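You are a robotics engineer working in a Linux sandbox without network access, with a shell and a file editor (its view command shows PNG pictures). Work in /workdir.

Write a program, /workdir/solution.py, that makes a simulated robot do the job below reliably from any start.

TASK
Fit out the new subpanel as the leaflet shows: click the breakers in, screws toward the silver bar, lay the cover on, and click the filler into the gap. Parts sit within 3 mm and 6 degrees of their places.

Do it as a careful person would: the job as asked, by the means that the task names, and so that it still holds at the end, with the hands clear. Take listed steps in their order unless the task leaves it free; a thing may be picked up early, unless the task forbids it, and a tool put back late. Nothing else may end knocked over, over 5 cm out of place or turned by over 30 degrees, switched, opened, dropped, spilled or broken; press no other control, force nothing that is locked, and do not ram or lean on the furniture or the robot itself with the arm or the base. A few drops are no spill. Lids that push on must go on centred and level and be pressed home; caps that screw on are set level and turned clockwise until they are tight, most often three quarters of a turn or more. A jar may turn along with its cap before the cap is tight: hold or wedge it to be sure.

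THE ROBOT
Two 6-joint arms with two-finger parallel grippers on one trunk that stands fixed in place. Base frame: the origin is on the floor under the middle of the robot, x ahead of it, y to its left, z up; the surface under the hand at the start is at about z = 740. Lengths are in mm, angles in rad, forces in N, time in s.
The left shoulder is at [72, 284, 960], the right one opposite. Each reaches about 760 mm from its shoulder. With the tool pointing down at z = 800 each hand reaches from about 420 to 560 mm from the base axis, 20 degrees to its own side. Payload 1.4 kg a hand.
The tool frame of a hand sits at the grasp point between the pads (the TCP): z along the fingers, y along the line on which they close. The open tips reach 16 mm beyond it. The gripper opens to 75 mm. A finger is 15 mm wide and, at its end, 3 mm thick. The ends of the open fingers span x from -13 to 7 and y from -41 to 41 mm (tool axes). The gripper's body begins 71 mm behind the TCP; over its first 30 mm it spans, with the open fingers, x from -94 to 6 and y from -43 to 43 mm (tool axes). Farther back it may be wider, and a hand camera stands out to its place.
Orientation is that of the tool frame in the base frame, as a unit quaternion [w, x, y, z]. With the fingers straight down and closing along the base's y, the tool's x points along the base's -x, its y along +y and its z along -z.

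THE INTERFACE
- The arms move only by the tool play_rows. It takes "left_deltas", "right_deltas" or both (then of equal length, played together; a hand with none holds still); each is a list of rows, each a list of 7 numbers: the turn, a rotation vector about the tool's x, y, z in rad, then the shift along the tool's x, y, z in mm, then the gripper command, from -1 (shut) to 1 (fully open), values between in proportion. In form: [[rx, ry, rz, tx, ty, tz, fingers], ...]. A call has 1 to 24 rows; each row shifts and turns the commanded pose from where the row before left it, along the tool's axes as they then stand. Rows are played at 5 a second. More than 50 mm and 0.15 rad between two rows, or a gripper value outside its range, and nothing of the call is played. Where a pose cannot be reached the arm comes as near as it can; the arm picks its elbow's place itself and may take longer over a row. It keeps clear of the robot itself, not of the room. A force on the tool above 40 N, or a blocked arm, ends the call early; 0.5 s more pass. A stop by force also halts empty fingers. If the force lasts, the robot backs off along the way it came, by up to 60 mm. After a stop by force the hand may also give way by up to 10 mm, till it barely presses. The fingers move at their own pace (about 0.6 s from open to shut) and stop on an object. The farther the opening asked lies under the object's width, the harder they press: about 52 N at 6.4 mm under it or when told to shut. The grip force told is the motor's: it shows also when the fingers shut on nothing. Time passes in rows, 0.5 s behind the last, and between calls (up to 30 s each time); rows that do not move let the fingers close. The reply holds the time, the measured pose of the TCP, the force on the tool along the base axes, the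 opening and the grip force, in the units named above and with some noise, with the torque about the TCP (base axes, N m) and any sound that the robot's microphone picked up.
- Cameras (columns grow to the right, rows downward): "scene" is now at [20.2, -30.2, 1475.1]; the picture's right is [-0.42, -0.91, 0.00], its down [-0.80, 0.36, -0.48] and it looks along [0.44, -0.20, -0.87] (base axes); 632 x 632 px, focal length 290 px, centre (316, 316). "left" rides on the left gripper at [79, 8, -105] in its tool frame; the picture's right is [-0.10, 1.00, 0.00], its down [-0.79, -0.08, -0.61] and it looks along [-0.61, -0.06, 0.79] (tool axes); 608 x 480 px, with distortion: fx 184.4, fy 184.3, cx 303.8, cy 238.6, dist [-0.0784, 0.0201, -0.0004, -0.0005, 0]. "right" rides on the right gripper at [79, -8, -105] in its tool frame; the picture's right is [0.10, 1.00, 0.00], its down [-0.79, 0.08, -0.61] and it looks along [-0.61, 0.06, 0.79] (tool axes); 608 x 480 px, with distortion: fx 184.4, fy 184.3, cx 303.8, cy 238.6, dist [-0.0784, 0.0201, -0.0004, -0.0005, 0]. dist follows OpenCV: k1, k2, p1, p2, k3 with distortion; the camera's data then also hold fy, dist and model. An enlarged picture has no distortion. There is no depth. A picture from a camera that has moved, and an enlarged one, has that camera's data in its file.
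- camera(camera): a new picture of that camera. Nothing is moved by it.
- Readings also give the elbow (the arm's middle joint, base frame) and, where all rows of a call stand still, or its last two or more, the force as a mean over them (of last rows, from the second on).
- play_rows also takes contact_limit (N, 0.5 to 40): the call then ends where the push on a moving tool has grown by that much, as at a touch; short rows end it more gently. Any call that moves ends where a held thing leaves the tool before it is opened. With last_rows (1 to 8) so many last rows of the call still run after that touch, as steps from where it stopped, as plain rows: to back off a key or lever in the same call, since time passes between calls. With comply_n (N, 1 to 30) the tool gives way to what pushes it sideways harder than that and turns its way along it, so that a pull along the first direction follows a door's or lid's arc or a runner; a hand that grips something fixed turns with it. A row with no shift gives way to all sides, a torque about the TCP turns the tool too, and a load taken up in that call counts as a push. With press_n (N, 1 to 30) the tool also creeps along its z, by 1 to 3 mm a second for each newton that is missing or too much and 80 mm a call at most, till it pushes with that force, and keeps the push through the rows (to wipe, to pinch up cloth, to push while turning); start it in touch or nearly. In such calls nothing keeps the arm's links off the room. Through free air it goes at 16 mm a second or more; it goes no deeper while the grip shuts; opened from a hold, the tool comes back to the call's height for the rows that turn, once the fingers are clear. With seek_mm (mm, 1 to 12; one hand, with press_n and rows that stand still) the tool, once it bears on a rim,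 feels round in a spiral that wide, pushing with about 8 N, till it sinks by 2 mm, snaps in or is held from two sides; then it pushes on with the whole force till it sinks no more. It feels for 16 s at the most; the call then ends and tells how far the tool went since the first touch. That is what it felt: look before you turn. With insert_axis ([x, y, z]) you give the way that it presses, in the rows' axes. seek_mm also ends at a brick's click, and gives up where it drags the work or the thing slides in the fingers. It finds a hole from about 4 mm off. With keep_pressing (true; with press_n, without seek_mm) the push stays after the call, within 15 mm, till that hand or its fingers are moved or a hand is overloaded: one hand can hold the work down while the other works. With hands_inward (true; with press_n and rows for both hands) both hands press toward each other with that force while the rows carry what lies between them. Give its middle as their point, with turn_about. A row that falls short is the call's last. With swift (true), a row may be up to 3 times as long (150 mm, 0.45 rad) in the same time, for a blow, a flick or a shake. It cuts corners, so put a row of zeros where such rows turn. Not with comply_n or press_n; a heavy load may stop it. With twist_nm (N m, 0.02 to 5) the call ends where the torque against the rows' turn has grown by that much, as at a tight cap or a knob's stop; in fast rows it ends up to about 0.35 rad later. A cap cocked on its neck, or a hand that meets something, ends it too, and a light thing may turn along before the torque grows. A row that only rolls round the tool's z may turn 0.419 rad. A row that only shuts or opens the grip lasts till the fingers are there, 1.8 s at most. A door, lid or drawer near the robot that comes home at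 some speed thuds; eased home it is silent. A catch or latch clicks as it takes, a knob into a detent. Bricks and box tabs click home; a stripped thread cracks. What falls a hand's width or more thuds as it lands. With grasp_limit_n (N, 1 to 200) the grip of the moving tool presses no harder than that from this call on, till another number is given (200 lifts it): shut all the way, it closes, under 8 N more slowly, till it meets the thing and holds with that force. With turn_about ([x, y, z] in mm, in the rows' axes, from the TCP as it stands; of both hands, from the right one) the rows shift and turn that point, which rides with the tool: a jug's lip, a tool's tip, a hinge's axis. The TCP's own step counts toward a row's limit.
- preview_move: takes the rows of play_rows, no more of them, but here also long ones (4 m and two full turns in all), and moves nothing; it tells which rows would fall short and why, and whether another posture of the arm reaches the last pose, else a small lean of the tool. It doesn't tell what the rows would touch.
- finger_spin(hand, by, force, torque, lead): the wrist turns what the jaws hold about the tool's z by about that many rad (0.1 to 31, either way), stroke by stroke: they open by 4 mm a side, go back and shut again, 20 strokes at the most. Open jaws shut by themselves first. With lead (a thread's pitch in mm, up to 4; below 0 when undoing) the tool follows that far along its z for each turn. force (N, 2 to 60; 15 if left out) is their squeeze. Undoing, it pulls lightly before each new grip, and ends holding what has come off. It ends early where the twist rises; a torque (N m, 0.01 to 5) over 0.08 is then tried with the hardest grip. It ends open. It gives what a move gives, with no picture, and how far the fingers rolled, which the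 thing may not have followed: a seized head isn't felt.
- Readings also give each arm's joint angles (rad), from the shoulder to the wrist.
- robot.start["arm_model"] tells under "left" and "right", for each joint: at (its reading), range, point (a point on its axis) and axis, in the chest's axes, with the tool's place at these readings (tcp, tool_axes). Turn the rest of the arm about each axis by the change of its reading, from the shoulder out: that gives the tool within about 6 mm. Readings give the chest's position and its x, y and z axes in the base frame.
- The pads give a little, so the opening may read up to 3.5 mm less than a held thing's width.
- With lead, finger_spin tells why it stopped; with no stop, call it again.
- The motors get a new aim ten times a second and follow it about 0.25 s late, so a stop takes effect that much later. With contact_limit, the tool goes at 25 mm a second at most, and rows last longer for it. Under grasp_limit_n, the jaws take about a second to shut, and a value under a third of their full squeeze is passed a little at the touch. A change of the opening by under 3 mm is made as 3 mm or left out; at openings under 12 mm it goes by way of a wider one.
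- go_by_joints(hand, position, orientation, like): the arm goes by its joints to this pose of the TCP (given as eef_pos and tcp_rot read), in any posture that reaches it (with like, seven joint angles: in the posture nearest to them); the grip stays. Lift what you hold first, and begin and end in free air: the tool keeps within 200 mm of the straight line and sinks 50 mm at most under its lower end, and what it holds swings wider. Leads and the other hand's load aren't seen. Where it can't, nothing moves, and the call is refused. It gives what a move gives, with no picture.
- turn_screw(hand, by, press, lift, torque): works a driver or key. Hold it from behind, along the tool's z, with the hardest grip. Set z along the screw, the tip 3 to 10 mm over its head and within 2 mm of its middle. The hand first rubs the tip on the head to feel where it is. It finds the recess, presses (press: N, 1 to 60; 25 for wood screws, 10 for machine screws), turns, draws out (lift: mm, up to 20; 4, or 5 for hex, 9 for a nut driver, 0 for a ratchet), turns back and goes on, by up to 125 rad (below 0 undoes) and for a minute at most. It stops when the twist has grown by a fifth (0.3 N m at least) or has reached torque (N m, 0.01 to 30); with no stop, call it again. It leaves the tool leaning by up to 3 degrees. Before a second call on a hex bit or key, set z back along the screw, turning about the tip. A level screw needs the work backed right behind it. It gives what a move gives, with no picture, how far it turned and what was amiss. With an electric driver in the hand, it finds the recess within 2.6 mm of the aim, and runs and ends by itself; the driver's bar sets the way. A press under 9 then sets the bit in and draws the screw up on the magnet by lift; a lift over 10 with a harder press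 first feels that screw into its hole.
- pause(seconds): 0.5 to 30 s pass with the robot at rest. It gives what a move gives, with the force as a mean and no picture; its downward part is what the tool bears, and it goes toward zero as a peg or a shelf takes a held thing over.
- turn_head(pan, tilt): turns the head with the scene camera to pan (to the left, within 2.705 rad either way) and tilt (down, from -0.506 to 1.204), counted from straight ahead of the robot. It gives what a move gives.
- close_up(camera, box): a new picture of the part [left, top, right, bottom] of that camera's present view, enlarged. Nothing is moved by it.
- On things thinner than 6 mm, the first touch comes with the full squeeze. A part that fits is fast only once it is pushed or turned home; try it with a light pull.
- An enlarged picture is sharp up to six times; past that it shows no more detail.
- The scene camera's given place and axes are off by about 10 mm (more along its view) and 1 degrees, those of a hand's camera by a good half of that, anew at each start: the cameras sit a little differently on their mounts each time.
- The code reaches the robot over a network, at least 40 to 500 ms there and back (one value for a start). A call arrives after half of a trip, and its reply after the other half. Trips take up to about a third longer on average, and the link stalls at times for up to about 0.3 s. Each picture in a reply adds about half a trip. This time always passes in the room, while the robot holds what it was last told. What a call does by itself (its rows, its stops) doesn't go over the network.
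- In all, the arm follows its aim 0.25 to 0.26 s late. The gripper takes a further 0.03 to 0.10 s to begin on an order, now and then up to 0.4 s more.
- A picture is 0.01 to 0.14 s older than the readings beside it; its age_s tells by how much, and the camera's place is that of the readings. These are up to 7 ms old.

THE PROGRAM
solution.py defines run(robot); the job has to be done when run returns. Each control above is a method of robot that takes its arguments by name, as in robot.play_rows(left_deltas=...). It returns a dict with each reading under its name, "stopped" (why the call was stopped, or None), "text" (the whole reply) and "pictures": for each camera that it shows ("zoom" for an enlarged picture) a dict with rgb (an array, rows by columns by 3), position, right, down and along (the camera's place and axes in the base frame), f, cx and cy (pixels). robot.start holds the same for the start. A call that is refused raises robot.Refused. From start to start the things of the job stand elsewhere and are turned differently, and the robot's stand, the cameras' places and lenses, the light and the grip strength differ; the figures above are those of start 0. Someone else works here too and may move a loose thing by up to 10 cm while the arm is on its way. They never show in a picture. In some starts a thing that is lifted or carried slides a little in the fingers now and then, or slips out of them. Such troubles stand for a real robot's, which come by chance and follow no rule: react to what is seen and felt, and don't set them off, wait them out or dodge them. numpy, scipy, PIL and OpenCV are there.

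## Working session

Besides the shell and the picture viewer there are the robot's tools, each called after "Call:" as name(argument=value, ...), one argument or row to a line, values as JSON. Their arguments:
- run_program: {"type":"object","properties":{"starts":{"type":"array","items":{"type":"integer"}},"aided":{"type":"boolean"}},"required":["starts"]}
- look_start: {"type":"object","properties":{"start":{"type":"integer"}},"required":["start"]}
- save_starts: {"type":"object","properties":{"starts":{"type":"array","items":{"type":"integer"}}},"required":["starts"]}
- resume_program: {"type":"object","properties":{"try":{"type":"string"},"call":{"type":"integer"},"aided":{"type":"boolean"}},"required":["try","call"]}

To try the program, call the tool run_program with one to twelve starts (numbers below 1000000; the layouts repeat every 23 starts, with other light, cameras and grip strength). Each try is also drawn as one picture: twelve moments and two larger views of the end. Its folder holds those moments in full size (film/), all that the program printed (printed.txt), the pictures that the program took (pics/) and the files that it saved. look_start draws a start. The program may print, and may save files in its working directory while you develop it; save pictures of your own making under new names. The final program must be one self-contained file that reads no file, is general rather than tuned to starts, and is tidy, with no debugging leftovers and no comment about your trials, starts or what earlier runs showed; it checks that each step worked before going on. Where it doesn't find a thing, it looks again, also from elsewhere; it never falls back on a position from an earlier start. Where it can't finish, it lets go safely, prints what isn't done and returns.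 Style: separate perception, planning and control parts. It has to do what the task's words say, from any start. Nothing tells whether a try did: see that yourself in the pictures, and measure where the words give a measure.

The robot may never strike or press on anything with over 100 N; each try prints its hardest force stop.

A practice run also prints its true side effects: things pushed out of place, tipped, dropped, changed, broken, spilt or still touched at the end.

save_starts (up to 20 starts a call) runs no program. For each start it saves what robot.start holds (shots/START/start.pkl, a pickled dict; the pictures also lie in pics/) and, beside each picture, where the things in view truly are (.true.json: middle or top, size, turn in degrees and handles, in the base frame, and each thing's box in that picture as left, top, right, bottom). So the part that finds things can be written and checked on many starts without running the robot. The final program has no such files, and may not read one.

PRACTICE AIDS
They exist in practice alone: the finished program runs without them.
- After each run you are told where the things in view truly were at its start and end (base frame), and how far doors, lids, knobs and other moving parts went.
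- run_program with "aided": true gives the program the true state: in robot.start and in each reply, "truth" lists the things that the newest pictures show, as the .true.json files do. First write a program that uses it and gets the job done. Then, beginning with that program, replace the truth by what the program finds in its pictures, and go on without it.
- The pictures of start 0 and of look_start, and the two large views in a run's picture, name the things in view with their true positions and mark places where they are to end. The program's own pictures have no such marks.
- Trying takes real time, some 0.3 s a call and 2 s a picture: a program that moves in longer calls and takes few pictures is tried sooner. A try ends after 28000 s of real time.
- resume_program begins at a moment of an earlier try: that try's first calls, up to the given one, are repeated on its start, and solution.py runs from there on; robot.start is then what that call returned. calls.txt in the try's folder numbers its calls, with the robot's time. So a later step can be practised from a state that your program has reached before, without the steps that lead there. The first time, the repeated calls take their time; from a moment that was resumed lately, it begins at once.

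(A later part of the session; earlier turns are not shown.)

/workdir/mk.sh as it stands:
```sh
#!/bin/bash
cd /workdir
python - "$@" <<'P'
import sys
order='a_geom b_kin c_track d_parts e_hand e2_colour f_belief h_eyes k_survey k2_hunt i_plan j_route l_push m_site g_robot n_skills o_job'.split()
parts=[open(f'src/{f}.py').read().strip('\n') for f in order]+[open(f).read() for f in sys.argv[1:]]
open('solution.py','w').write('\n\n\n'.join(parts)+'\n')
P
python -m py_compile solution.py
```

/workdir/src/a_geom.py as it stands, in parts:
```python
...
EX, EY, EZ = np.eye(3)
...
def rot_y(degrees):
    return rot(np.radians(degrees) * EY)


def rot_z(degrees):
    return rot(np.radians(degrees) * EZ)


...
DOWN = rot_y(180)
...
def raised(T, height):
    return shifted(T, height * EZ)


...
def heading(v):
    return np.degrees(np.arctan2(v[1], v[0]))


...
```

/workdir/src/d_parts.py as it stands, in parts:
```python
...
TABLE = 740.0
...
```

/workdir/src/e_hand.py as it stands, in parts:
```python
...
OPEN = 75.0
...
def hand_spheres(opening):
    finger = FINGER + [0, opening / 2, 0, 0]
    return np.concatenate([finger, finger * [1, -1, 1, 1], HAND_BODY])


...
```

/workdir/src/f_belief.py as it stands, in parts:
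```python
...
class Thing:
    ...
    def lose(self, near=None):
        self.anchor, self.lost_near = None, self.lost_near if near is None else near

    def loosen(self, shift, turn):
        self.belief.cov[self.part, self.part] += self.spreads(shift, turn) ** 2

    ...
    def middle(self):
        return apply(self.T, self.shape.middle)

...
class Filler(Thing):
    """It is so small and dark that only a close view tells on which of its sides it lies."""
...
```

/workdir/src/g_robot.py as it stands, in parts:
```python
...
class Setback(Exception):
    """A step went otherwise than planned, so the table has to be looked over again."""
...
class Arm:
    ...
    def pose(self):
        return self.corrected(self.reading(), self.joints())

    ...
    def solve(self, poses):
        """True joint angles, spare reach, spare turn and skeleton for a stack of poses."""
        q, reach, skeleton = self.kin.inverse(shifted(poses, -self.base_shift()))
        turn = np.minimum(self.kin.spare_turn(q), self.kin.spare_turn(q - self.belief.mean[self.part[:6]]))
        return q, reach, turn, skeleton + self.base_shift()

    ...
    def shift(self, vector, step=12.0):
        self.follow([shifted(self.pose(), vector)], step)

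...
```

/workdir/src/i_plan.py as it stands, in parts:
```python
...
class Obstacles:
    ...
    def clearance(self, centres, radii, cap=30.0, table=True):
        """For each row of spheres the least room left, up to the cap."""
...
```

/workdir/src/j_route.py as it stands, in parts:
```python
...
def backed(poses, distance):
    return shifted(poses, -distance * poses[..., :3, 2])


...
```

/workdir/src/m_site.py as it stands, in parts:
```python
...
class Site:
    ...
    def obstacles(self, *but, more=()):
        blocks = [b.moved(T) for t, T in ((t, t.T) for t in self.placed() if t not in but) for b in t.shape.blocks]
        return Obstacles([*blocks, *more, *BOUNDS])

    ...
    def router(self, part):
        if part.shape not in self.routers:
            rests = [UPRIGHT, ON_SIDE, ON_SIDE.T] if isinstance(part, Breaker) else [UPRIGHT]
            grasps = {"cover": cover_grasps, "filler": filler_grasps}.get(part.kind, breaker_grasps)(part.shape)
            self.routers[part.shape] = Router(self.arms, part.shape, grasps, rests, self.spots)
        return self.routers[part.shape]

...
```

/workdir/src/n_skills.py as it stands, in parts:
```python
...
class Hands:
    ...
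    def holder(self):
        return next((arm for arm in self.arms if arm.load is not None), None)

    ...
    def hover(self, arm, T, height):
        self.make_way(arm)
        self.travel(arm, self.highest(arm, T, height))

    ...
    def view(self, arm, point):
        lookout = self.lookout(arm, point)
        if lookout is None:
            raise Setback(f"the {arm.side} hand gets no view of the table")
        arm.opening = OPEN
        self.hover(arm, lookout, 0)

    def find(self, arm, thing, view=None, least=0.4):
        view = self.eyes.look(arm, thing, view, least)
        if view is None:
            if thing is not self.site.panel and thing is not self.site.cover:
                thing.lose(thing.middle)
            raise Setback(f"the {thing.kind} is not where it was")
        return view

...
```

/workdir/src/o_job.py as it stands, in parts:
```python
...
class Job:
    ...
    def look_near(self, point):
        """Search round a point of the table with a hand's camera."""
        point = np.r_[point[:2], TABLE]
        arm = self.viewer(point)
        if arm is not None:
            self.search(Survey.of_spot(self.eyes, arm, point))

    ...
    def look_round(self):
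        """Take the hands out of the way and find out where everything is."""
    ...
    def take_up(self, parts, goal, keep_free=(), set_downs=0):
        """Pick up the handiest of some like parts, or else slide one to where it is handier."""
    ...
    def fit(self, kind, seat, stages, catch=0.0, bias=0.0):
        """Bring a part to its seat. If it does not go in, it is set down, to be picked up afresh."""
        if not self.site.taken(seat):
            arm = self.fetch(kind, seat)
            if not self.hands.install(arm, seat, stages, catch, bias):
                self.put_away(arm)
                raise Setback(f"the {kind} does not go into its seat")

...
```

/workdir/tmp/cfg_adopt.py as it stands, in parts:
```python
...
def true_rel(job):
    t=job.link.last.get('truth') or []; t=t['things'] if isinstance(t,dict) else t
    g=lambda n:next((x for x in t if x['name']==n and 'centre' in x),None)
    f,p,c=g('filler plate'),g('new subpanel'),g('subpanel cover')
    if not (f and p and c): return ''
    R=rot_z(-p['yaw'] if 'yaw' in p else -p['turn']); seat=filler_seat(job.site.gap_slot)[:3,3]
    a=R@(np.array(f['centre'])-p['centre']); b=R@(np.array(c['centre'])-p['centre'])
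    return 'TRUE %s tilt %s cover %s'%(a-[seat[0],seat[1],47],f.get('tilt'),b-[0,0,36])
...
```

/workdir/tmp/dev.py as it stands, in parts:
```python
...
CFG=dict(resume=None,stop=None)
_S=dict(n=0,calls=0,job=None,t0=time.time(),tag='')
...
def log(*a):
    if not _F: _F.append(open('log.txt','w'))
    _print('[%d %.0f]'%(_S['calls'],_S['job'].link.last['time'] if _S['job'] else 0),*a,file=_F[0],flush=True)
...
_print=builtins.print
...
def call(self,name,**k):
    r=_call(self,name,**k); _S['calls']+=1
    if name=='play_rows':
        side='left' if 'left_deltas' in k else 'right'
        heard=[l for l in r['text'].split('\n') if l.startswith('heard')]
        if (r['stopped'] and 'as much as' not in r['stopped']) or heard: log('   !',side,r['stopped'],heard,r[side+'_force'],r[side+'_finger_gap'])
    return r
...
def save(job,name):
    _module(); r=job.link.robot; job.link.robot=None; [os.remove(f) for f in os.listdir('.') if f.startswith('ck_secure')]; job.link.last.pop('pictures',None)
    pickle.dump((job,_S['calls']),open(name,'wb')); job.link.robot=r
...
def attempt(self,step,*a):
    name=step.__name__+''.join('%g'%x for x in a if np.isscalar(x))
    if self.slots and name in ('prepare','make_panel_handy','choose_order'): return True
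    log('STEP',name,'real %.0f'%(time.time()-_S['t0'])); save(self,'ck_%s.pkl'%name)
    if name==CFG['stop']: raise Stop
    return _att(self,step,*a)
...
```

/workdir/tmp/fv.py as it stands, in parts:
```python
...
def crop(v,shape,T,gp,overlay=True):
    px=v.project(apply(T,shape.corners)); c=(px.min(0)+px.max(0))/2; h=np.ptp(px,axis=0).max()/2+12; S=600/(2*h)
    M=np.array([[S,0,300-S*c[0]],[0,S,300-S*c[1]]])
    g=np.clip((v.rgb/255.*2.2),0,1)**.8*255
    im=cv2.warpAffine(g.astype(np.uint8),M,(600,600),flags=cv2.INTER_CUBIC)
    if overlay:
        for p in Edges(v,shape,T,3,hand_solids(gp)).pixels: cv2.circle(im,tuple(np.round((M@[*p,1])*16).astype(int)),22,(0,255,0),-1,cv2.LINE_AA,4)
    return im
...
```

```bash
cd /workdir && grep -E "^\[(21[0-9]|22[0-9]) " runs/071_start52/log.txt | cut -c1-150; grep -E "^\[(2[89]|3[0-9]|5[0-9]|6[0-4]) " runs/072_start40/log.txt | grep -v head | cut -c1-150; cat m.py
```

```text
[210 1699]     inhand #48 sc 0.82 least 0.82 merit 0.82 moved [-0.1  0.1  0.3] 0.5deg off nominal [-1.1 -0.2  0.5] [-0.4  1.6  0.1] 
[214 1703]     feel left 0.2 [-3.3, 0.0, 9.8]
[215 1704]       bear 1.5 [0.7, 0.5, 7.4] [-0.19, -0.08, 0.0] 
[216 1706]     opening 40 -> 39.8 [-0.3, -0.7, 2.1]
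[217 1708]   look_near [ 359.4 -312.7  751.8]
[219 1709]     look right filler #49 sc 0.81 least 0.81 merit 0.81 moved [ 0.1 -0.  -0. ] 0.3deg   
[219 1709] STEP step real 365
[219 1709]   pick right filler N-35/44 [ 358.8 -311.3  749.9]
[222 1715]     look right filler #51 sc 0.75 least 0.75 merit 0.74 moved [ 2.  -2.4 -4.9] 0.5deg   
[222 1715]   pick right filler N-162/108 [ 360.4 -313.   749.9]
[225 1732]     look right filler #53 sc 0.72 least 0.72 merit 0.71 moved [-2.4  2.9  2.7] 0.4deg   
[225 1732]   pick right filler N-35/44 [ 359.1 -311.   749.9]
[228 1738]     look right filler #55 sc 0.77 least 0.77 merit 0.75 moved [ 1.9 -2.7 -4.4] 0.2deg   
[228 1738]   pick right filler N-162/108 [ 360.4 -312.9  749.9]
[28 1462]     look right panel #5 sc 0.63 least 0.63 merit 0.62 moved [-4.1 -1.  -2.2] 0.6deg   
[28 1462] [{'name': 'new subpanel', 'centre': [544.0, -71.0, 774.0], 'size': [304.0, 200.0, 69.0], 'yaw': -89.0, 'tilt': 0, 'foot_top_z': [740.0, 809.
[28 1462] STEP step real 43
[28 1462]   pick right filler N-24/50 [ 480.3 -388.   749.9]
[31 1470]     look right filler #7 sc 0.67 least 0.67 merit 0.65 moved [-4.1 -0.4 -5.2] 0.6deg   
[31 1470]   pick right filler N-180/110 [ 478.7 -387.5  749.9]
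[34 1480]     look right filler #9 sc 0.74 least 0.74 merit 0.73 moved [-1.7  0.7  2.3] 0.9deg   
[34 1480]   pick right filler N-24/50 [ 476.8 -387.   749.9]
[37 1486]     look right filler #10 sc 0.64 least 0.64 merit 0.64 moved [ 2.  -1.8  1.3] 0.4deg   
[51 1505]     look right panel #13 sc 0.62 least 0.62 merit 0.62 moved [-2.3 -1.   0.5] 0.5deg   
[52 1505]     inhand #14 sc 0.74 least 0.74 merit 0.74 moved [-0.2 -0.   0.1] 0.3deg off nominal [-0.7  0.   0.7] [ 0.2 -0.5  0.3] 
[57 1511]     feel left -2.1 [4.7, 1.0, -0.3]
[59 1512]     look right panel #15 sc 0.50 least 0.50 merit 0.50 moved [ 0.4 -0.3 -1.1] 0.4deg   
[59 1512]     inhand #16 sc 0.68 least 0.68 merit 0.68 moved [ 0.1 -0.  -0.1] 0.1deg off nominal [-0.6  0.   0.6] [ 0.2 -0.4  0.3] 
[59 1512]     rel [-1.1  1.6 26.3] [-0.1  0.4  0.3] TRUE [-2.7  5.1 25. ] tilt 1 cover [-1.  0.  0.]
[63 1517]     feel left -0.1 [-0.1, -0.6, 0.6]
[64 1517]     look right panel #17 sc 0.51 least 0.43 merit 0.48 moved [ 1.3  0.9 -1.7] 0.8deg   
[64 1517]     inhand #18 sc 0.68 least 0.68 merit 0.68 moved [ 0.4 -0.1 -0.4] 0.3deg off nominal [-0.4  0.1  0.1] [-0.1 -0.4  0.3] 
[64 1517]     rel [ 1.5 -0.1 13.8] [-0.4 -0.4  0. ] TRUE [ 0.2  3.1 12. ] tilt 1 cover [-1.  0.  0.]
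import sys,glob
from PIL import Image
run=glob.glob(f'/workdir/runs/{sys.argv[1]}*')[0]; cols=int(sys.argv[2]); W=int(sys.argv[3]); ids=[]
for a in sys.argv[4:]:
    if '-' in a: x,y=a.split('-'); ids+=range(int(x),int(y)+1)
    else: ids.append(int(a))
ims=[Image.open(f'{run}/n{i:03d}.jpg') for i in ids]; H=int(W*480/608)
M=Image.new('RGB',(W*min(cols,len(ims)),H*((len(ims)+cols-1)//cols)))
for k,i in enumerate(ims): M.paste(i.resize((W,H),Image.LANCZOS),((k%cols)*W,(k//cols)*H))
M.save('/workdir/tmp/a.png')
```

```bash
cd /workdir && python - <<'E'
from PIL import Image
ims=[Image.open(f'runs/{r}/n{i:03d}.jpg') for r,i in [('071_start52',50),('071_start52',51),('071_start52',52),('071_start52',53),('072_start40',6),('072_start40',7)]]
M=Image.new('RGB',(1500,1000))
for k,i in enumerate(ims): w,h=i.size; M.paste(i.crop((w//2-110,h//2-110,w//2+110,h//2+110)).resize((500,500),Image.LANCZOS),((k%3)*500,(k//3)*500))
M.save('tmp/a.png')
M=Image.new('RGB',(1800,1420))
for k,(r,i) in enumerate([('072_start40',15),('072_start40',17)]):
    im=Image.open(f'runs/{r}/n{i:03d}.jpg'); w,h=im.size; M.paste(im.crop((0,0,w,h//2+30)).resize((1800,710),Image.LANCZOS),(0,k*710)) if 0 else M.paste(im.crop((0,h//2-150,w,h//2+90)).resize((1800,710),Image.LANCZOS),(0,k*710))
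M.save('tmp/b.png')
E
```

```text
(no output)
```

View /workdir/tmp/a.png

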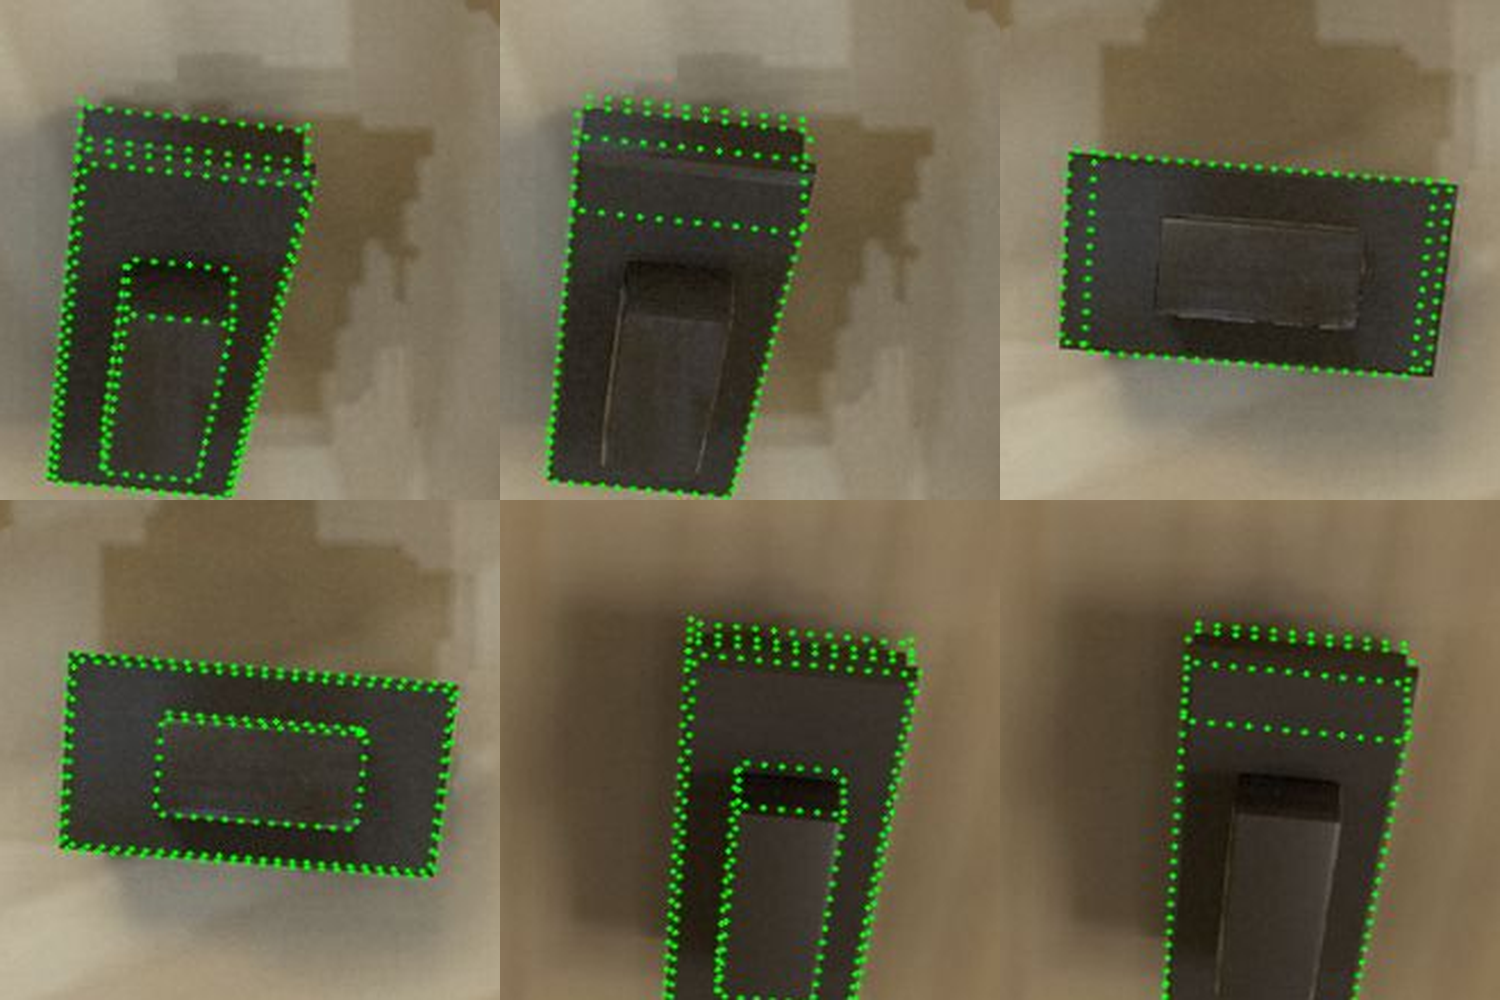

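View /workdir/tmp/b.png

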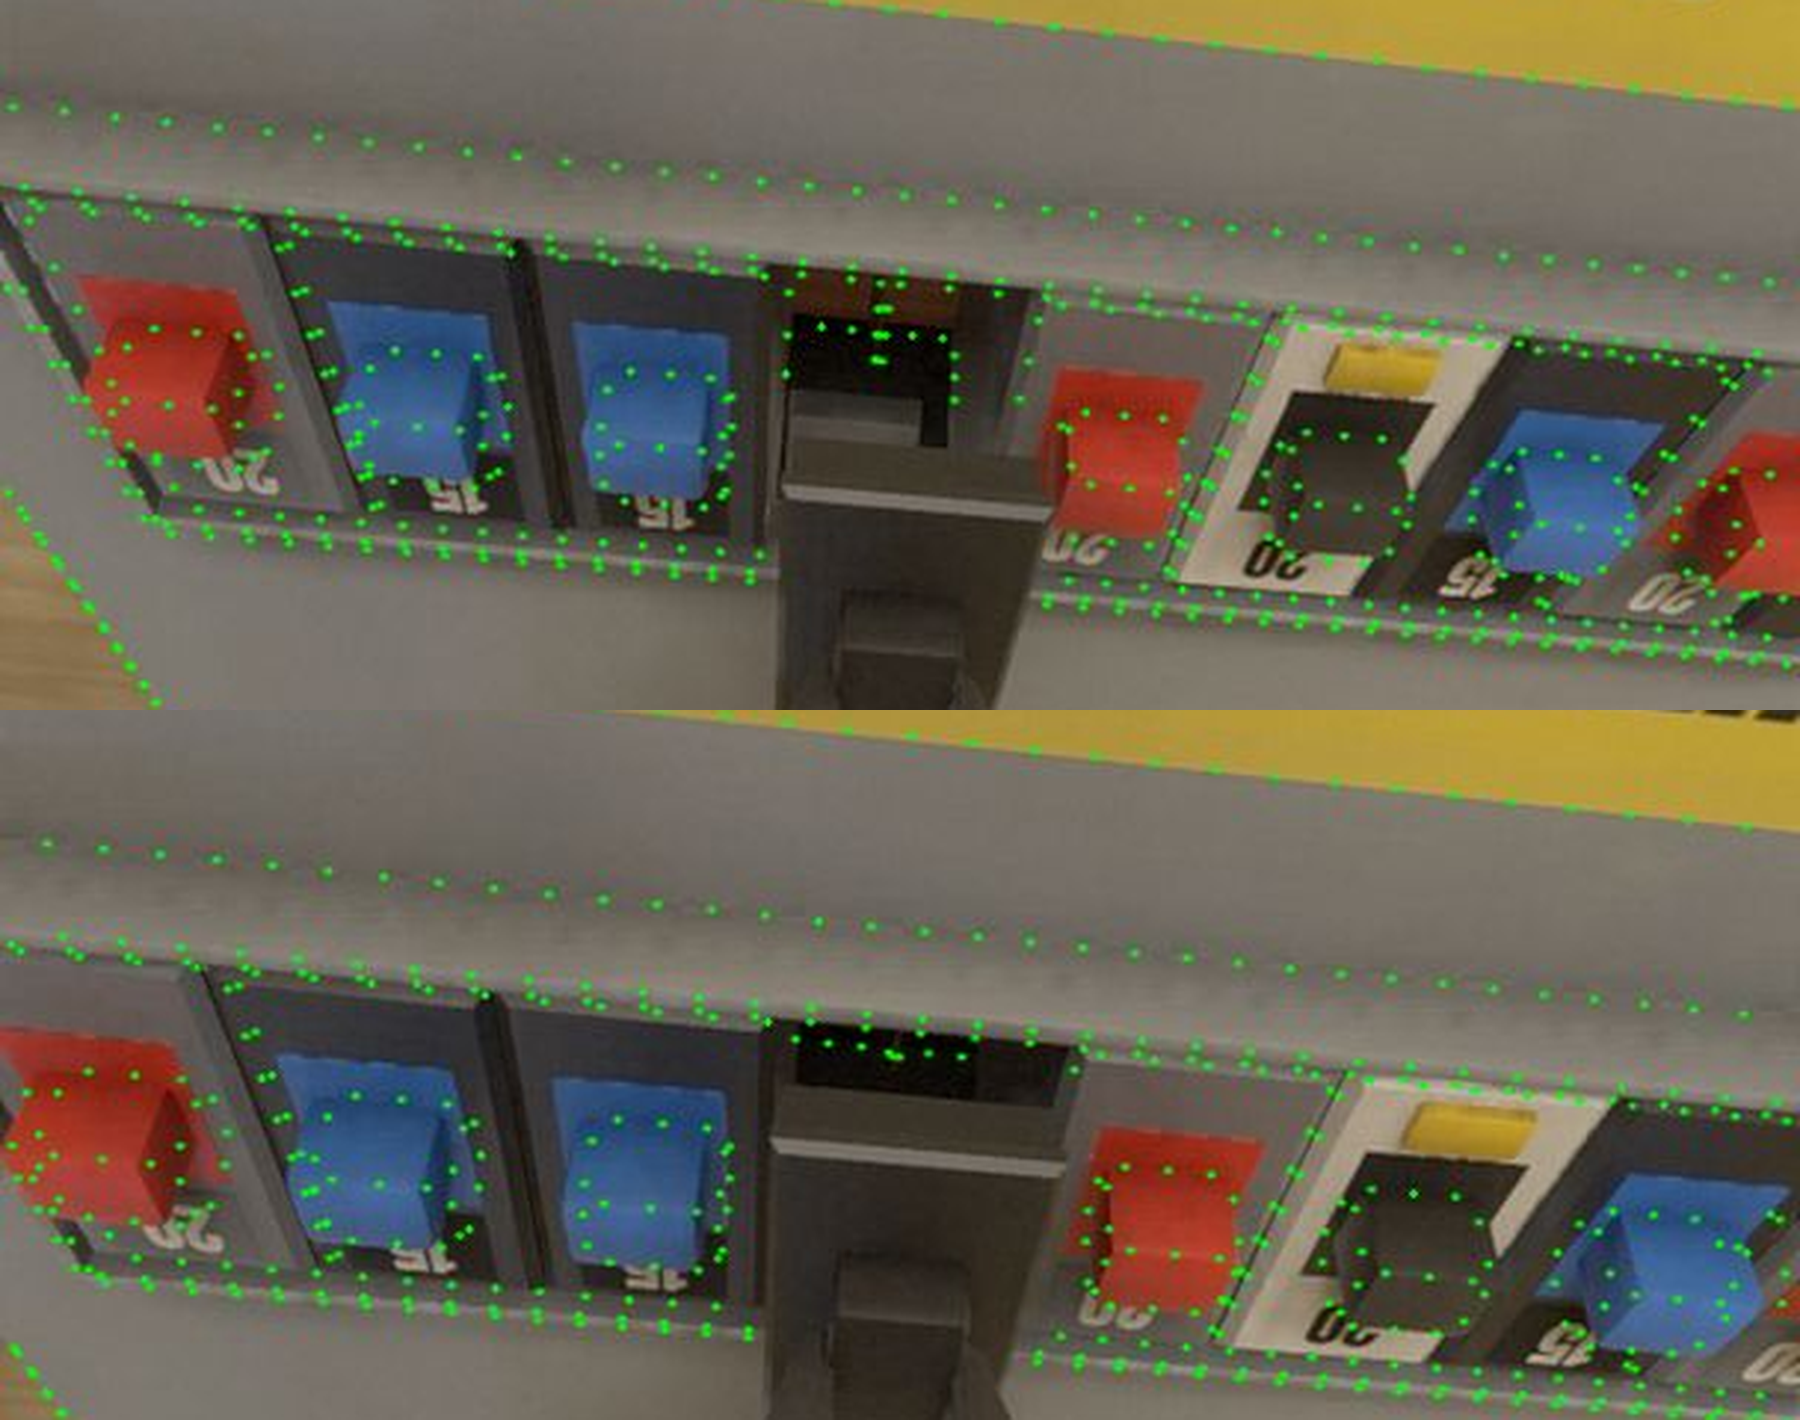

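```bash
cd /workdir && cat tmp/cfg_filler.py; cat tmp/cfg_cover.py; grep -l "filler.*tilt\(9\|1[0-9][0-9]\)" runs/*/log.txt | head -20; grep -h "pick .* filler" runs/*/log.txt | awk '{print $6}' | sort | uniq -c | sort -rn | head -40 | tr '\n' ' '; sed -n 326,400p src/c_track.py
```

```text
_rng=np.random.default_rng(int(time.time()*1000)%100000); _done={}
_li=Hands.lower_into
def li(self,arm,seat,stages,beyond=0.0):
    key=arm.load.kind; _done[key]=_done.get(key,0)+1
    if _done[key]<=dict(cover=1,filler=4)[key]:
        panel=self.site.panel; k=_rng.integers(-3,3) if key=='filler' else 4
        if k<2:
            off=np.array([_rng.uniform(-40,40),_rng.uniform(-50,50),_rng.uniform(50,110)]); self.hover(arm,panel.T@shifted(seat,off*[1,1,0]+[0,0,50])@inv(arm.hold),off[2]-50)
        else:
            off=stages[k-2]; _li(self,arm,seat,stages[:k-1])
        log('  DROP',arm.load.kind,off)
        g=min(2*(arm.grasp.width+10)/OPEN-1,1); self.link.call('play_rows',**{arm.side+'_deltas':[[0.0]*6+[g]]*4})
        lost,arm.load,arm.opening=arm.load,None,arm.grasp.opening; lost.lose(arm.pose()[:3,3]); raise Setback('dropped '+lost.kind)
    return _li(self,arm,seat,stages,beyond)
Hands.lower_into=li
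Job.SETBACKS_IN_ALL=10; Job.TRIES_PER_STEP=8
CFG.update(resume=['035_start8/ck_lay_cover.pkl','035_start9/ck_lay_cover.pkl'])
_r=Job.run
def _run(self): self.setbacks=0; self.site.all_holds.clear(); _r(self)
Job.run=_run
# deliberate drops of the cover on its way over the panel's rim
_rng=np.random.default_rng(int(time.time()*1000)%100000); _n=[0]
_li=Hands.lower_into
def li(self,arm,seat,stages,beyond=0.0):
    if arm.load is self.site.cover and _n[0]<CFG.get('drops',4):
        _n[0]+=1; panel=self.site.panel; goal=panel.T@shifted(seat,[0,0,56])@inv(arm.hold)
        for _ in range(200):
            off=rot_z(_rng.uniform(0,110))@[_rng.uniform(70,210),0,_rng.uniform(0,60)]
            P=spun(shifted(goal,off),np.zeros(3),_rng.uniform(-10,45)); _,re,tu,_=arm.solve(P[None])
            if re[0]>3 and tu[0]>.05: break
        self.hover(arm,P,0)
        log('  DROP',arm.load.kind,off)
        g=min(2*(arm.grasp.width+10)/OPEN-1,1); self.link.call('play_rows',**{arm.side+'_deltas':[[0.0]*6+[g]]*4})
        lost,arm.load,arm.opening=arm.load,None,arm.grasp.opening; lost.lose(arm.pose()[:3,3]); raise Setback('dropped '+lost.kind)
    return _li(self,arm,seat,stages,beyond)
Hands.lower_into=li
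Job.TRIES_PER_STEP=12
Grasp.makeshift=False
     50 N-35/44      32 N+0/76      26 N+162/108      25 N-162/108      10 N+0/78       6 N+45/49       5 W[-0.3       5 N-35/46       5 N-24/51       5 N-180/110       5 N-12/60       4 N+45/48       4 N+0/66       3 N-24/50       3 N+24/50       2 W[0.       2 N+90/70       2 N+45/80       2 N+35/77       2 N+12/56       1 W[0.3       1 N-45/48       1 N-45/42       1 N-35/45       1 N-144/117       1 N-126/112       1 N-12/59       1 N+65/50       1 N+35/45       1 N+35/44       1 N+35/43       1 N+24/51       1 N+24/48       1 N+162/71       1 N+162/111       1 N+144/98       1 N+144/54       1 N+12/54       1 N+12/53       1 N+12/104 class EdgeMaps:
    """A shrunk picture's edges by direction, to try many poses quickly. The last map counts against any edge."""

    BINS = 12

    def __init__(self, view, shrink):
        self.view, self.shrink = view, shrink
        small = blurred(view.tone, 0.35 * shrink)[::shrink, ::shrink]
        dx, dy = cv2.Sobel(small, -1, 1, 0) / 4, cv2.Sobel(small, -1, 0, 1) / 4
        xx, yy, xy = (dx * dx).sum(2), (dy * dy).sum(2), (dx * dy).sum(2)
        power = np.hypot(xx - yy, 2 * xy)
        direction = np.arctan2(2 * xy, xx - yy)
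        strength = power / (power + 0.2 ** 2)
        shares = [np.maximum(np.cos(direction - 2 * np.pi * k / self.BINS), 0) ** 3 for k in range(self.BINS)]
        self.maps = np.array([blurred(strength * share, 0.8) for share in shares] + [-strength], np.float32)

    def erase(self, points):
        """Leave out the edges within the outline of some points."""
        self.maps[:, outline_mask(self.maps.shape[1:], self.view.project(points) / self.shrink)] = 0

    def best_shifts(self, shape, poses, span, solids=None, normal=None, plain=0.0):
        """Each pose, slid by up to span pixels to where it fits best, with its score; best first.

        With plain, edges within the shape's faces count against it by that weight.
        """
        view, n = self.view, int(np.ceil(span / self.shrink))
        padded = np.pad(self.maps, ((0, 0), (n, n + 1), (n, n + 1)))
        windows = np.lib.stride_tricks.sliding_window_view(padded, (2 * n + 1, 2 * n + 1), (1, 2))
        results = []
        for T in poses:
            edges = Edges(view, shape, T, 0, solids)
            if edges.weights.sum() < 4:
                continue
            every = slice(None, None, 1 + len(edges.points) // 300)
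            pixels, weights = edges.pixels[every], edges.weights[every] / edges.weights[every].sum()
            angle = np.arctan2(edges.across[every, 1], edges.across[every, 0])
            bins = np.round(angle / np.pi * self.BINS).astype(int) % self.BINS
            if plain:
                inner = face_pixels(view, shape, T, shape.plain, solids)
                pixels, bins = np.concatenate([pixels, inner]), np.r_[bins, [self.BINS] * len(inner)].astype(int)
                weights = np.r_[weights, [plain / (len(inner) + 1)] * len(inner)]
            column, row = np.round(pixels / self.shrink).astype(int).T
            scores = np.tensordot(weights.astype(np.float32), windows[bins, row, column], 1)
            dv, du = np.unravel_index(scores.argmax(), scores.shape)
            middle = apply(T, edges.points.mean(0))
            plane = view.T[:3, 2] if normal is None else normal
            sideways = np.linalg.svd(plane[None])[2][1:]
            per_mm = view.project(middle + sideways) - view.project(middle)
            step = np.linalg.solve(per_mm.T, (np.array([du, dv]) - n) * self.shrink) @ sideways
            results.append((float(scores.max()), shifted(T, step)))
        return sorted(results, key=lambda r: -r[0])
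```

```bash
cd /workdir && cat > tmp/cfg_rests.py <<'E'
_rng=np.random.default_rng(int(time.time())%1000); _k=[0]
def true_tilt():
    t=_S['job'].link.last.get('truth') or []; t=t['things'] if isinstance(t,dict) else t
    return next((x['tilt'] for x in t if x['name']=='filler plate' and 'centre' in x),None)
_rec=Filler.reconsider; ALL=FILLER_RESTS
def rec(self,view,fit,solids):
    global FILLER_RESTS
    tilt=true_tilt(); own=np.degrees(np.arccos(np.clip(self.T[2,2],-1,1)))
    if self.astray or tilt is None or np.linalg.norm(self.middle - view.T[:3, 3]) > 550: return False
    _k[0]+=1; pickle.dump(dict(rgb=view.rgb,f=view.f,centre=view.centre,cam=view.T,T=self.T,fit=fit.T,solids=solids,tilt=tilt),open('r%03d.pkl'%_k[0],'wb'))
    log('    REC',_k[0],tilt,'%.0f'%own)
    FILLER_RESTS=[R for R in ALL if abs(np.degrees(np.arccos(R[2,2]))-tilt)<20]
    q=fit.quality
    if abs(own-tilt)>20: fit.quality=0
    try: return _rec(self,view,fit,solids)
    finally: FILLER_RESTS=ALL; fit.quality=q
Filler.reconsider=rec
def main(job):
    site,hands=job.site,job.hands; f=site.filler; t0=time.time()
    job.attempt(job.prepare); Job.TRIES_PER_STEP=2
    def views():
        arm=job.arms[int(f.middle[1]<0)]; n=0
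        for _ in range(200):
            R=rot_z(heading(f.middle-arm.kin.base)+_rng.uniform(-60,60))@rot_y(-_rng.uniform(-15,60))@DOWN@rot_z(_rng.uniform(-90,90))
            T=raised(backed(pose(R,f.middle),35),_rng.choice([15,50,50,100])); _,re,tu,_=arm.solve(T[None])
            if re[0]>5 and tu[0]>.1 and site.obstacles().room(T[None],hand_spheres(30))[0]>12:
                arm.opening=30; hands.hover(arm,T,0); f.loosen(3,3); hands.find(arm,f); n+=1
                if n==4: break
    def toss():
        for _ in range(4):
            if hands.holder() is None: job.take_up([f],np.zeros(len(site.router(f).holds)),set_downs=1)
        arm=hands.holder()
        if arm is None: raise Setback('no hold')
        spots=site.spots[np.linalg.norm(site.spots-arm.kin.base[:2],axis=1)<430]; spots=spots[spots[:,0]>340]
        room=site.obstacles().clearance(np.insert(spots,2,TABLE+30,1)[:,None],0.0,cap=150,table=False); p=spots[room.argmax()]
        for _ in range(600):
            R=rot_z(heading(p-arm.kin.base[:2])+_rng.uniform(-60,60))@rot_y(-_rng.uniform(-20,85))@DOWN@rot_z(_rng.uniform(-170,170))
            T=pose(R,[*p,TABLE+_rng.uniform(40,70)]); _,re,tu,_=arm.solve(T[None]); up=(T@arm.hold)[2,:3]
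            if re[0]>5 and tu[0]>.1 and up[2]<.45 and site.obstacles().room(T[None],hand_spheres(60))[0]>12: break
        hands.hover(arm,T,0); g=min(2*(arm.grasp.width+16)/OPEN-1,1); job.link.call('play_rows',**{arm.side+'_deltas':[[0.0]*6+[g]]*5})
        arm.load,arm.opening=None,arm.grasp.opening; f.lose(arm.pose()[:3,3]); log('  TOSSED',up); arm.shift(50*EZ); job.look_near(f.lost_near)
        if f.anchor is None: job.look_round()
    for k in range(7):
        if time.time()-t0>700: break
        job.attempt(views); job.attempt(toss)
    job.attempt(views)
def safe(job):
    try: main(job)
    except Exception: log(traceback.format_exc()); _print(traceback.format_exc()[-400:])
CFG['main']=safe
E
./mk.sh tmp/dev.py tmp/cfg_rests.py
```

```text
(no output)
```

Call:
run_program(
  starts=[39,48,53,47],
  aided=true,
)

```text
start 39: the program ran to its end; ended at 595 s after 314 calls; force stops 0; side effects: none; picture: runs/073_start39/film.png
truly, at the start (base frame, mm): new subpanel middle [588.0, -19.0, 774.0], turned -91.0 degrees; subpanel cover middle [798.0, 340.0, 750.0], turned -80.0 degrees; double breaker middle [400.0, 401.0, 765.0], turned 4.0 degrees; twenty amp breaker middle [423.0, 292.0, 752.0], turned -57.0 degrees; fifteen amp breaker middle [656.0, -512.0, 752.0], turned -64.0 degrees; ground fault breaker middle [395.0, 153.0, 752.0], turned -122.0 degrees; twenty amp breaker middle [412.0, -8.0, 752.0], turned -147.0 degrees; fifteen amp breaker middle [343.0, -269.0, 752.0], turned -2.0 degrees; fifteen amp breaker middle [499.0, -269.0, 752.0], turned -177.0 degrees; twenty amp breaker middle [409.0, -439.0, 752.0], turned -161.0 degrees; filler plate middle [536.0, -545.0, 750.0], turned 0.0 degrees
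truly, at the end (base frame, mm): new subpanel middle [588.0, -19.0, 774.0], turned -91.0 degrees; subpanel cover middle [798.0, 340.0, 750.0], turned -80.0 degrees; double breaker middle [400.0, 401.0, 765.0], turned 4.0 degrees; twenty amp breaker middle [423.0, 292.0, 752.0], turned -57.0 degrees; fifteen amp breaker middle [656.0, -512.0, 752.0], turned -64.0 degrees; ground fault breaker middle [395.0, 153.0, 752.0], turned -122.0 degrees; twenty amp breaker middle [412.0, -8.0, 752.0], turned -148.0 degrees; fifteen amp breaker middle [343.0, -269.0, 752.0], turned -2.0 degrees; fifteen amp breaker middle [499.0, -269.0, 752.0], turned -177.0 degrees; twenty amp breaker middle [409.0, -439.0, 752.0], turned -161.0 degrees; filler plate middle [444.0, -126.0, 750.0], turned -77.0 degrees; leaflet middle [847.0, -146.0, 873.0], turned -85.0 degrees

start 48: the program ran to its end; ended at 479 s after 281 calls; force stops 0; side effects: none; picture: runs/073_start48/film.png
truly, at the start (base frame, mm): new subpanel middle [395.0, -198.0, 774.0], turned -173.0 degrees; subpanel cover middle [684.0, 155.0, 750.0], turned 110.0 degrees; double breaker middle [447.0, 268.0, 765.0], turned -82.0 degrees; twenty amp breaker middle [284.0, 142.0, 752.0], turned -113.0 degrees; fifteen amp breaker middle [304.0, -455.0, 752.0], turned 151.0 degrees; ground fault breaker middle [339.0, -3.0, 752.0], turned 79.0 degrees; twenty amp breaker middle [423.0, 143.0, 752.0], turned -67.0 degrees; fifteen amp breaker middle [587.0, -576.0, 752.0], turned 104.0 degrees; fifteen amp breaker middle [550.0, -378.0, 752.0], turned -137.0 degrees; twenty amp breaker middle [449.0, -430.0, 752.0], turned 177.0 degrees; filler plate middle [410.0, -597.0, 750.0], turned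 -142.0 degrees
truly, at the end (base frame, mm): new subpanel middle [395.0, -198.0, 774.0], turned -173.0 degrees; subpanel cover middle [684.0, 155.0, 750.0], turned 110.0 degrees; double breaker middle [447.0, 268.0, 765.0], turned -82.0 degrees; twenty amp breaker middle [284.0, 142.0, 752.0], turned -113.0 degrees; fifteen amp breaker middle [304.0, -455.0, 752.0], turned 151.0 degrees; ground fault breaker middle [339.0, -3.0, 752.0], turned 79.0 degrees; twenty amp breaker middle [423.0, 143.0, 752.0], turned -67.0 degrees; fifteen amp breaker middle [587.0, -576.0, 752.0], turned 104.0 degrees; fifteen amp breaker middle [550.0, -378.0, 752.0], turned -137.0 degrees; twenty amp breaker middle [449.0, -430.0, 752.0], turned 177.0 degrees; filler plate middle [317.0, -639.0, 750.0], turned 149.0 degrees

start 53: the program ran to its end; ended at 537 s after 301 calls; force stops 0; side effects: none; picture: runs/073_start53/film.png
truly, at the start (base frame, mm): new subpanel middle [543.0, -116.0, 774.0], turned 86.0 degrees; subpanel cover middle [681.0, 338.0, 750.0], turned 84.0 degrees; double breaker middle [466.0, 394.0, 765.0], turned -154.0 degrees; twenty amp breaker middle [341.0, 253.0, 752.0], turned 168.0 degrees; fifteen amp breaker middle [681.0, -438.0, 752.0], turned 18.0 degrees; ground fault breaker middle [471.0, 147.0, 752.0], turned 8.0 degrees; twenty amp breaker middle [341.0, -12.0, 752.0], turned 64.0 degrees; fifteen amp breaker middle [373.0, -556.0, 752.0], turned 24.0 degrees; fifteen amp breaker middle [439.0, -421.0, 752.0], turned 29.0 degrees; twenty amp breaker middle [303.0, -316.0, 752.0], turned 93.0 degrees; filler plate middle [543.0, -316.0, 750.0], turned 89.0 degrees
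truly, at the end (base frame, mm): new subpanel middle [547.0, -116.0, 774.0], turned 86.0 degrees; subpanel cover middle [681.0, 338.0, 750.0], turned 84.0 degrees; double breaker middle [466.0, 394.0, 765.0], turned -154.0 degrees; twenty amp breaker middle [341.0, 253.0, 752.0], turned 168.0 degrees; fifteen amp breaker middle [681.0, -438.0, 752.0], turned 18.0 degrees; ground fault breaker middle [471.0, 147.0, 752.0], turned 8.0 degrees; twenty amp breaker middle [341.0, -12.0, 752.0], turned 64.0 degrees; fifteen amp breaker middle [373.0, -556.0, 752.0], turned 24.0 degrees; fifteen amp breaker middle [439.0, -421.0, 752.0], turned 29.0 degrees; twenty amp breaker middle [303.0, -316.0, 752.0], turned 93.0 degrees; filler plate middle [417.0, -134.0, 751.0], turned 25.0 degrees; leaflet middle [814.0, -144.0, 873.0], turned -87.0 degrees

start 47: the program ran to its end; ended at 478 s after 278 calls; force stops 0; side effects: none; picture: runs/073_start47/film.png
truly, at the start (base frame, mm): new subpanel middle [586.0, -29.0, 774.0], turned 82.0 degrees; subpanel cover middle [743.0, 353.0, 750.0], turned -62.0 degrees; double breaker middle [358.0, 256.0, 765.0], turned -146.0 degrees; twenty amp breaker middle [486.0, 331.0, 752.0], turned 6.0 degrees; fifteen amp breaker middle [595.0, -497.0, 752.0], turned -126.0 degrees; ground fault breaker middle [414.0, 144.0, 752.0], turned -69.0 degrees; twenty amp breaker middle [378.0, 43.0, 752.0], turned 12.0 degrees; fifteen amp breaker middle [382.0, -92.0, 752.0], turned -11.0 degrees; fifteen amp breaker middle [456.0, -258.0, 752.0], turned 47.0 degrees; twenty amp breaker middle [405.0, -441.0, 752.0], turned 7.0 degrees; filler plate middle [557.0, -359.0, 750.0], turned 75.0 degrees
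truly, at the end (base frame, mm): new subpanel middle [586.0, -29.0, 774.0], turned 82.0 degrees; subpanel cover middle [743.0, 353.0, 750.0], turned -62.0 degrees; double breaker middle [358.0, 256.0, 765.0], turned -146.0 degrees; twenty amp breaker middle [486.0, 331.0, 752.0], turned 6.0 degrees; fifteen amp breaker middle [595.0, -497.0, 752.0], turned -126.0 degrees; ground fault breaker middle [414.0, 144.0, 752.0], turned -69.0 degrees; twenty amp breaker middle [378.0, 43.0, 752.0], turned 12.0 degrees; fifteen amp breaker middle [382.0, -92.0, 752.0], turned -11.0 degrees; fifteen amp breaker middle [456.0, -258.0, 752.0], turned 47.0 degrees; twenty amp breaker middle [405.0, -441.0, 752.0], turned 7.0 degrees; filler plate middle [354.0, -309.0, 751.0], turned -140.0 degrees
```

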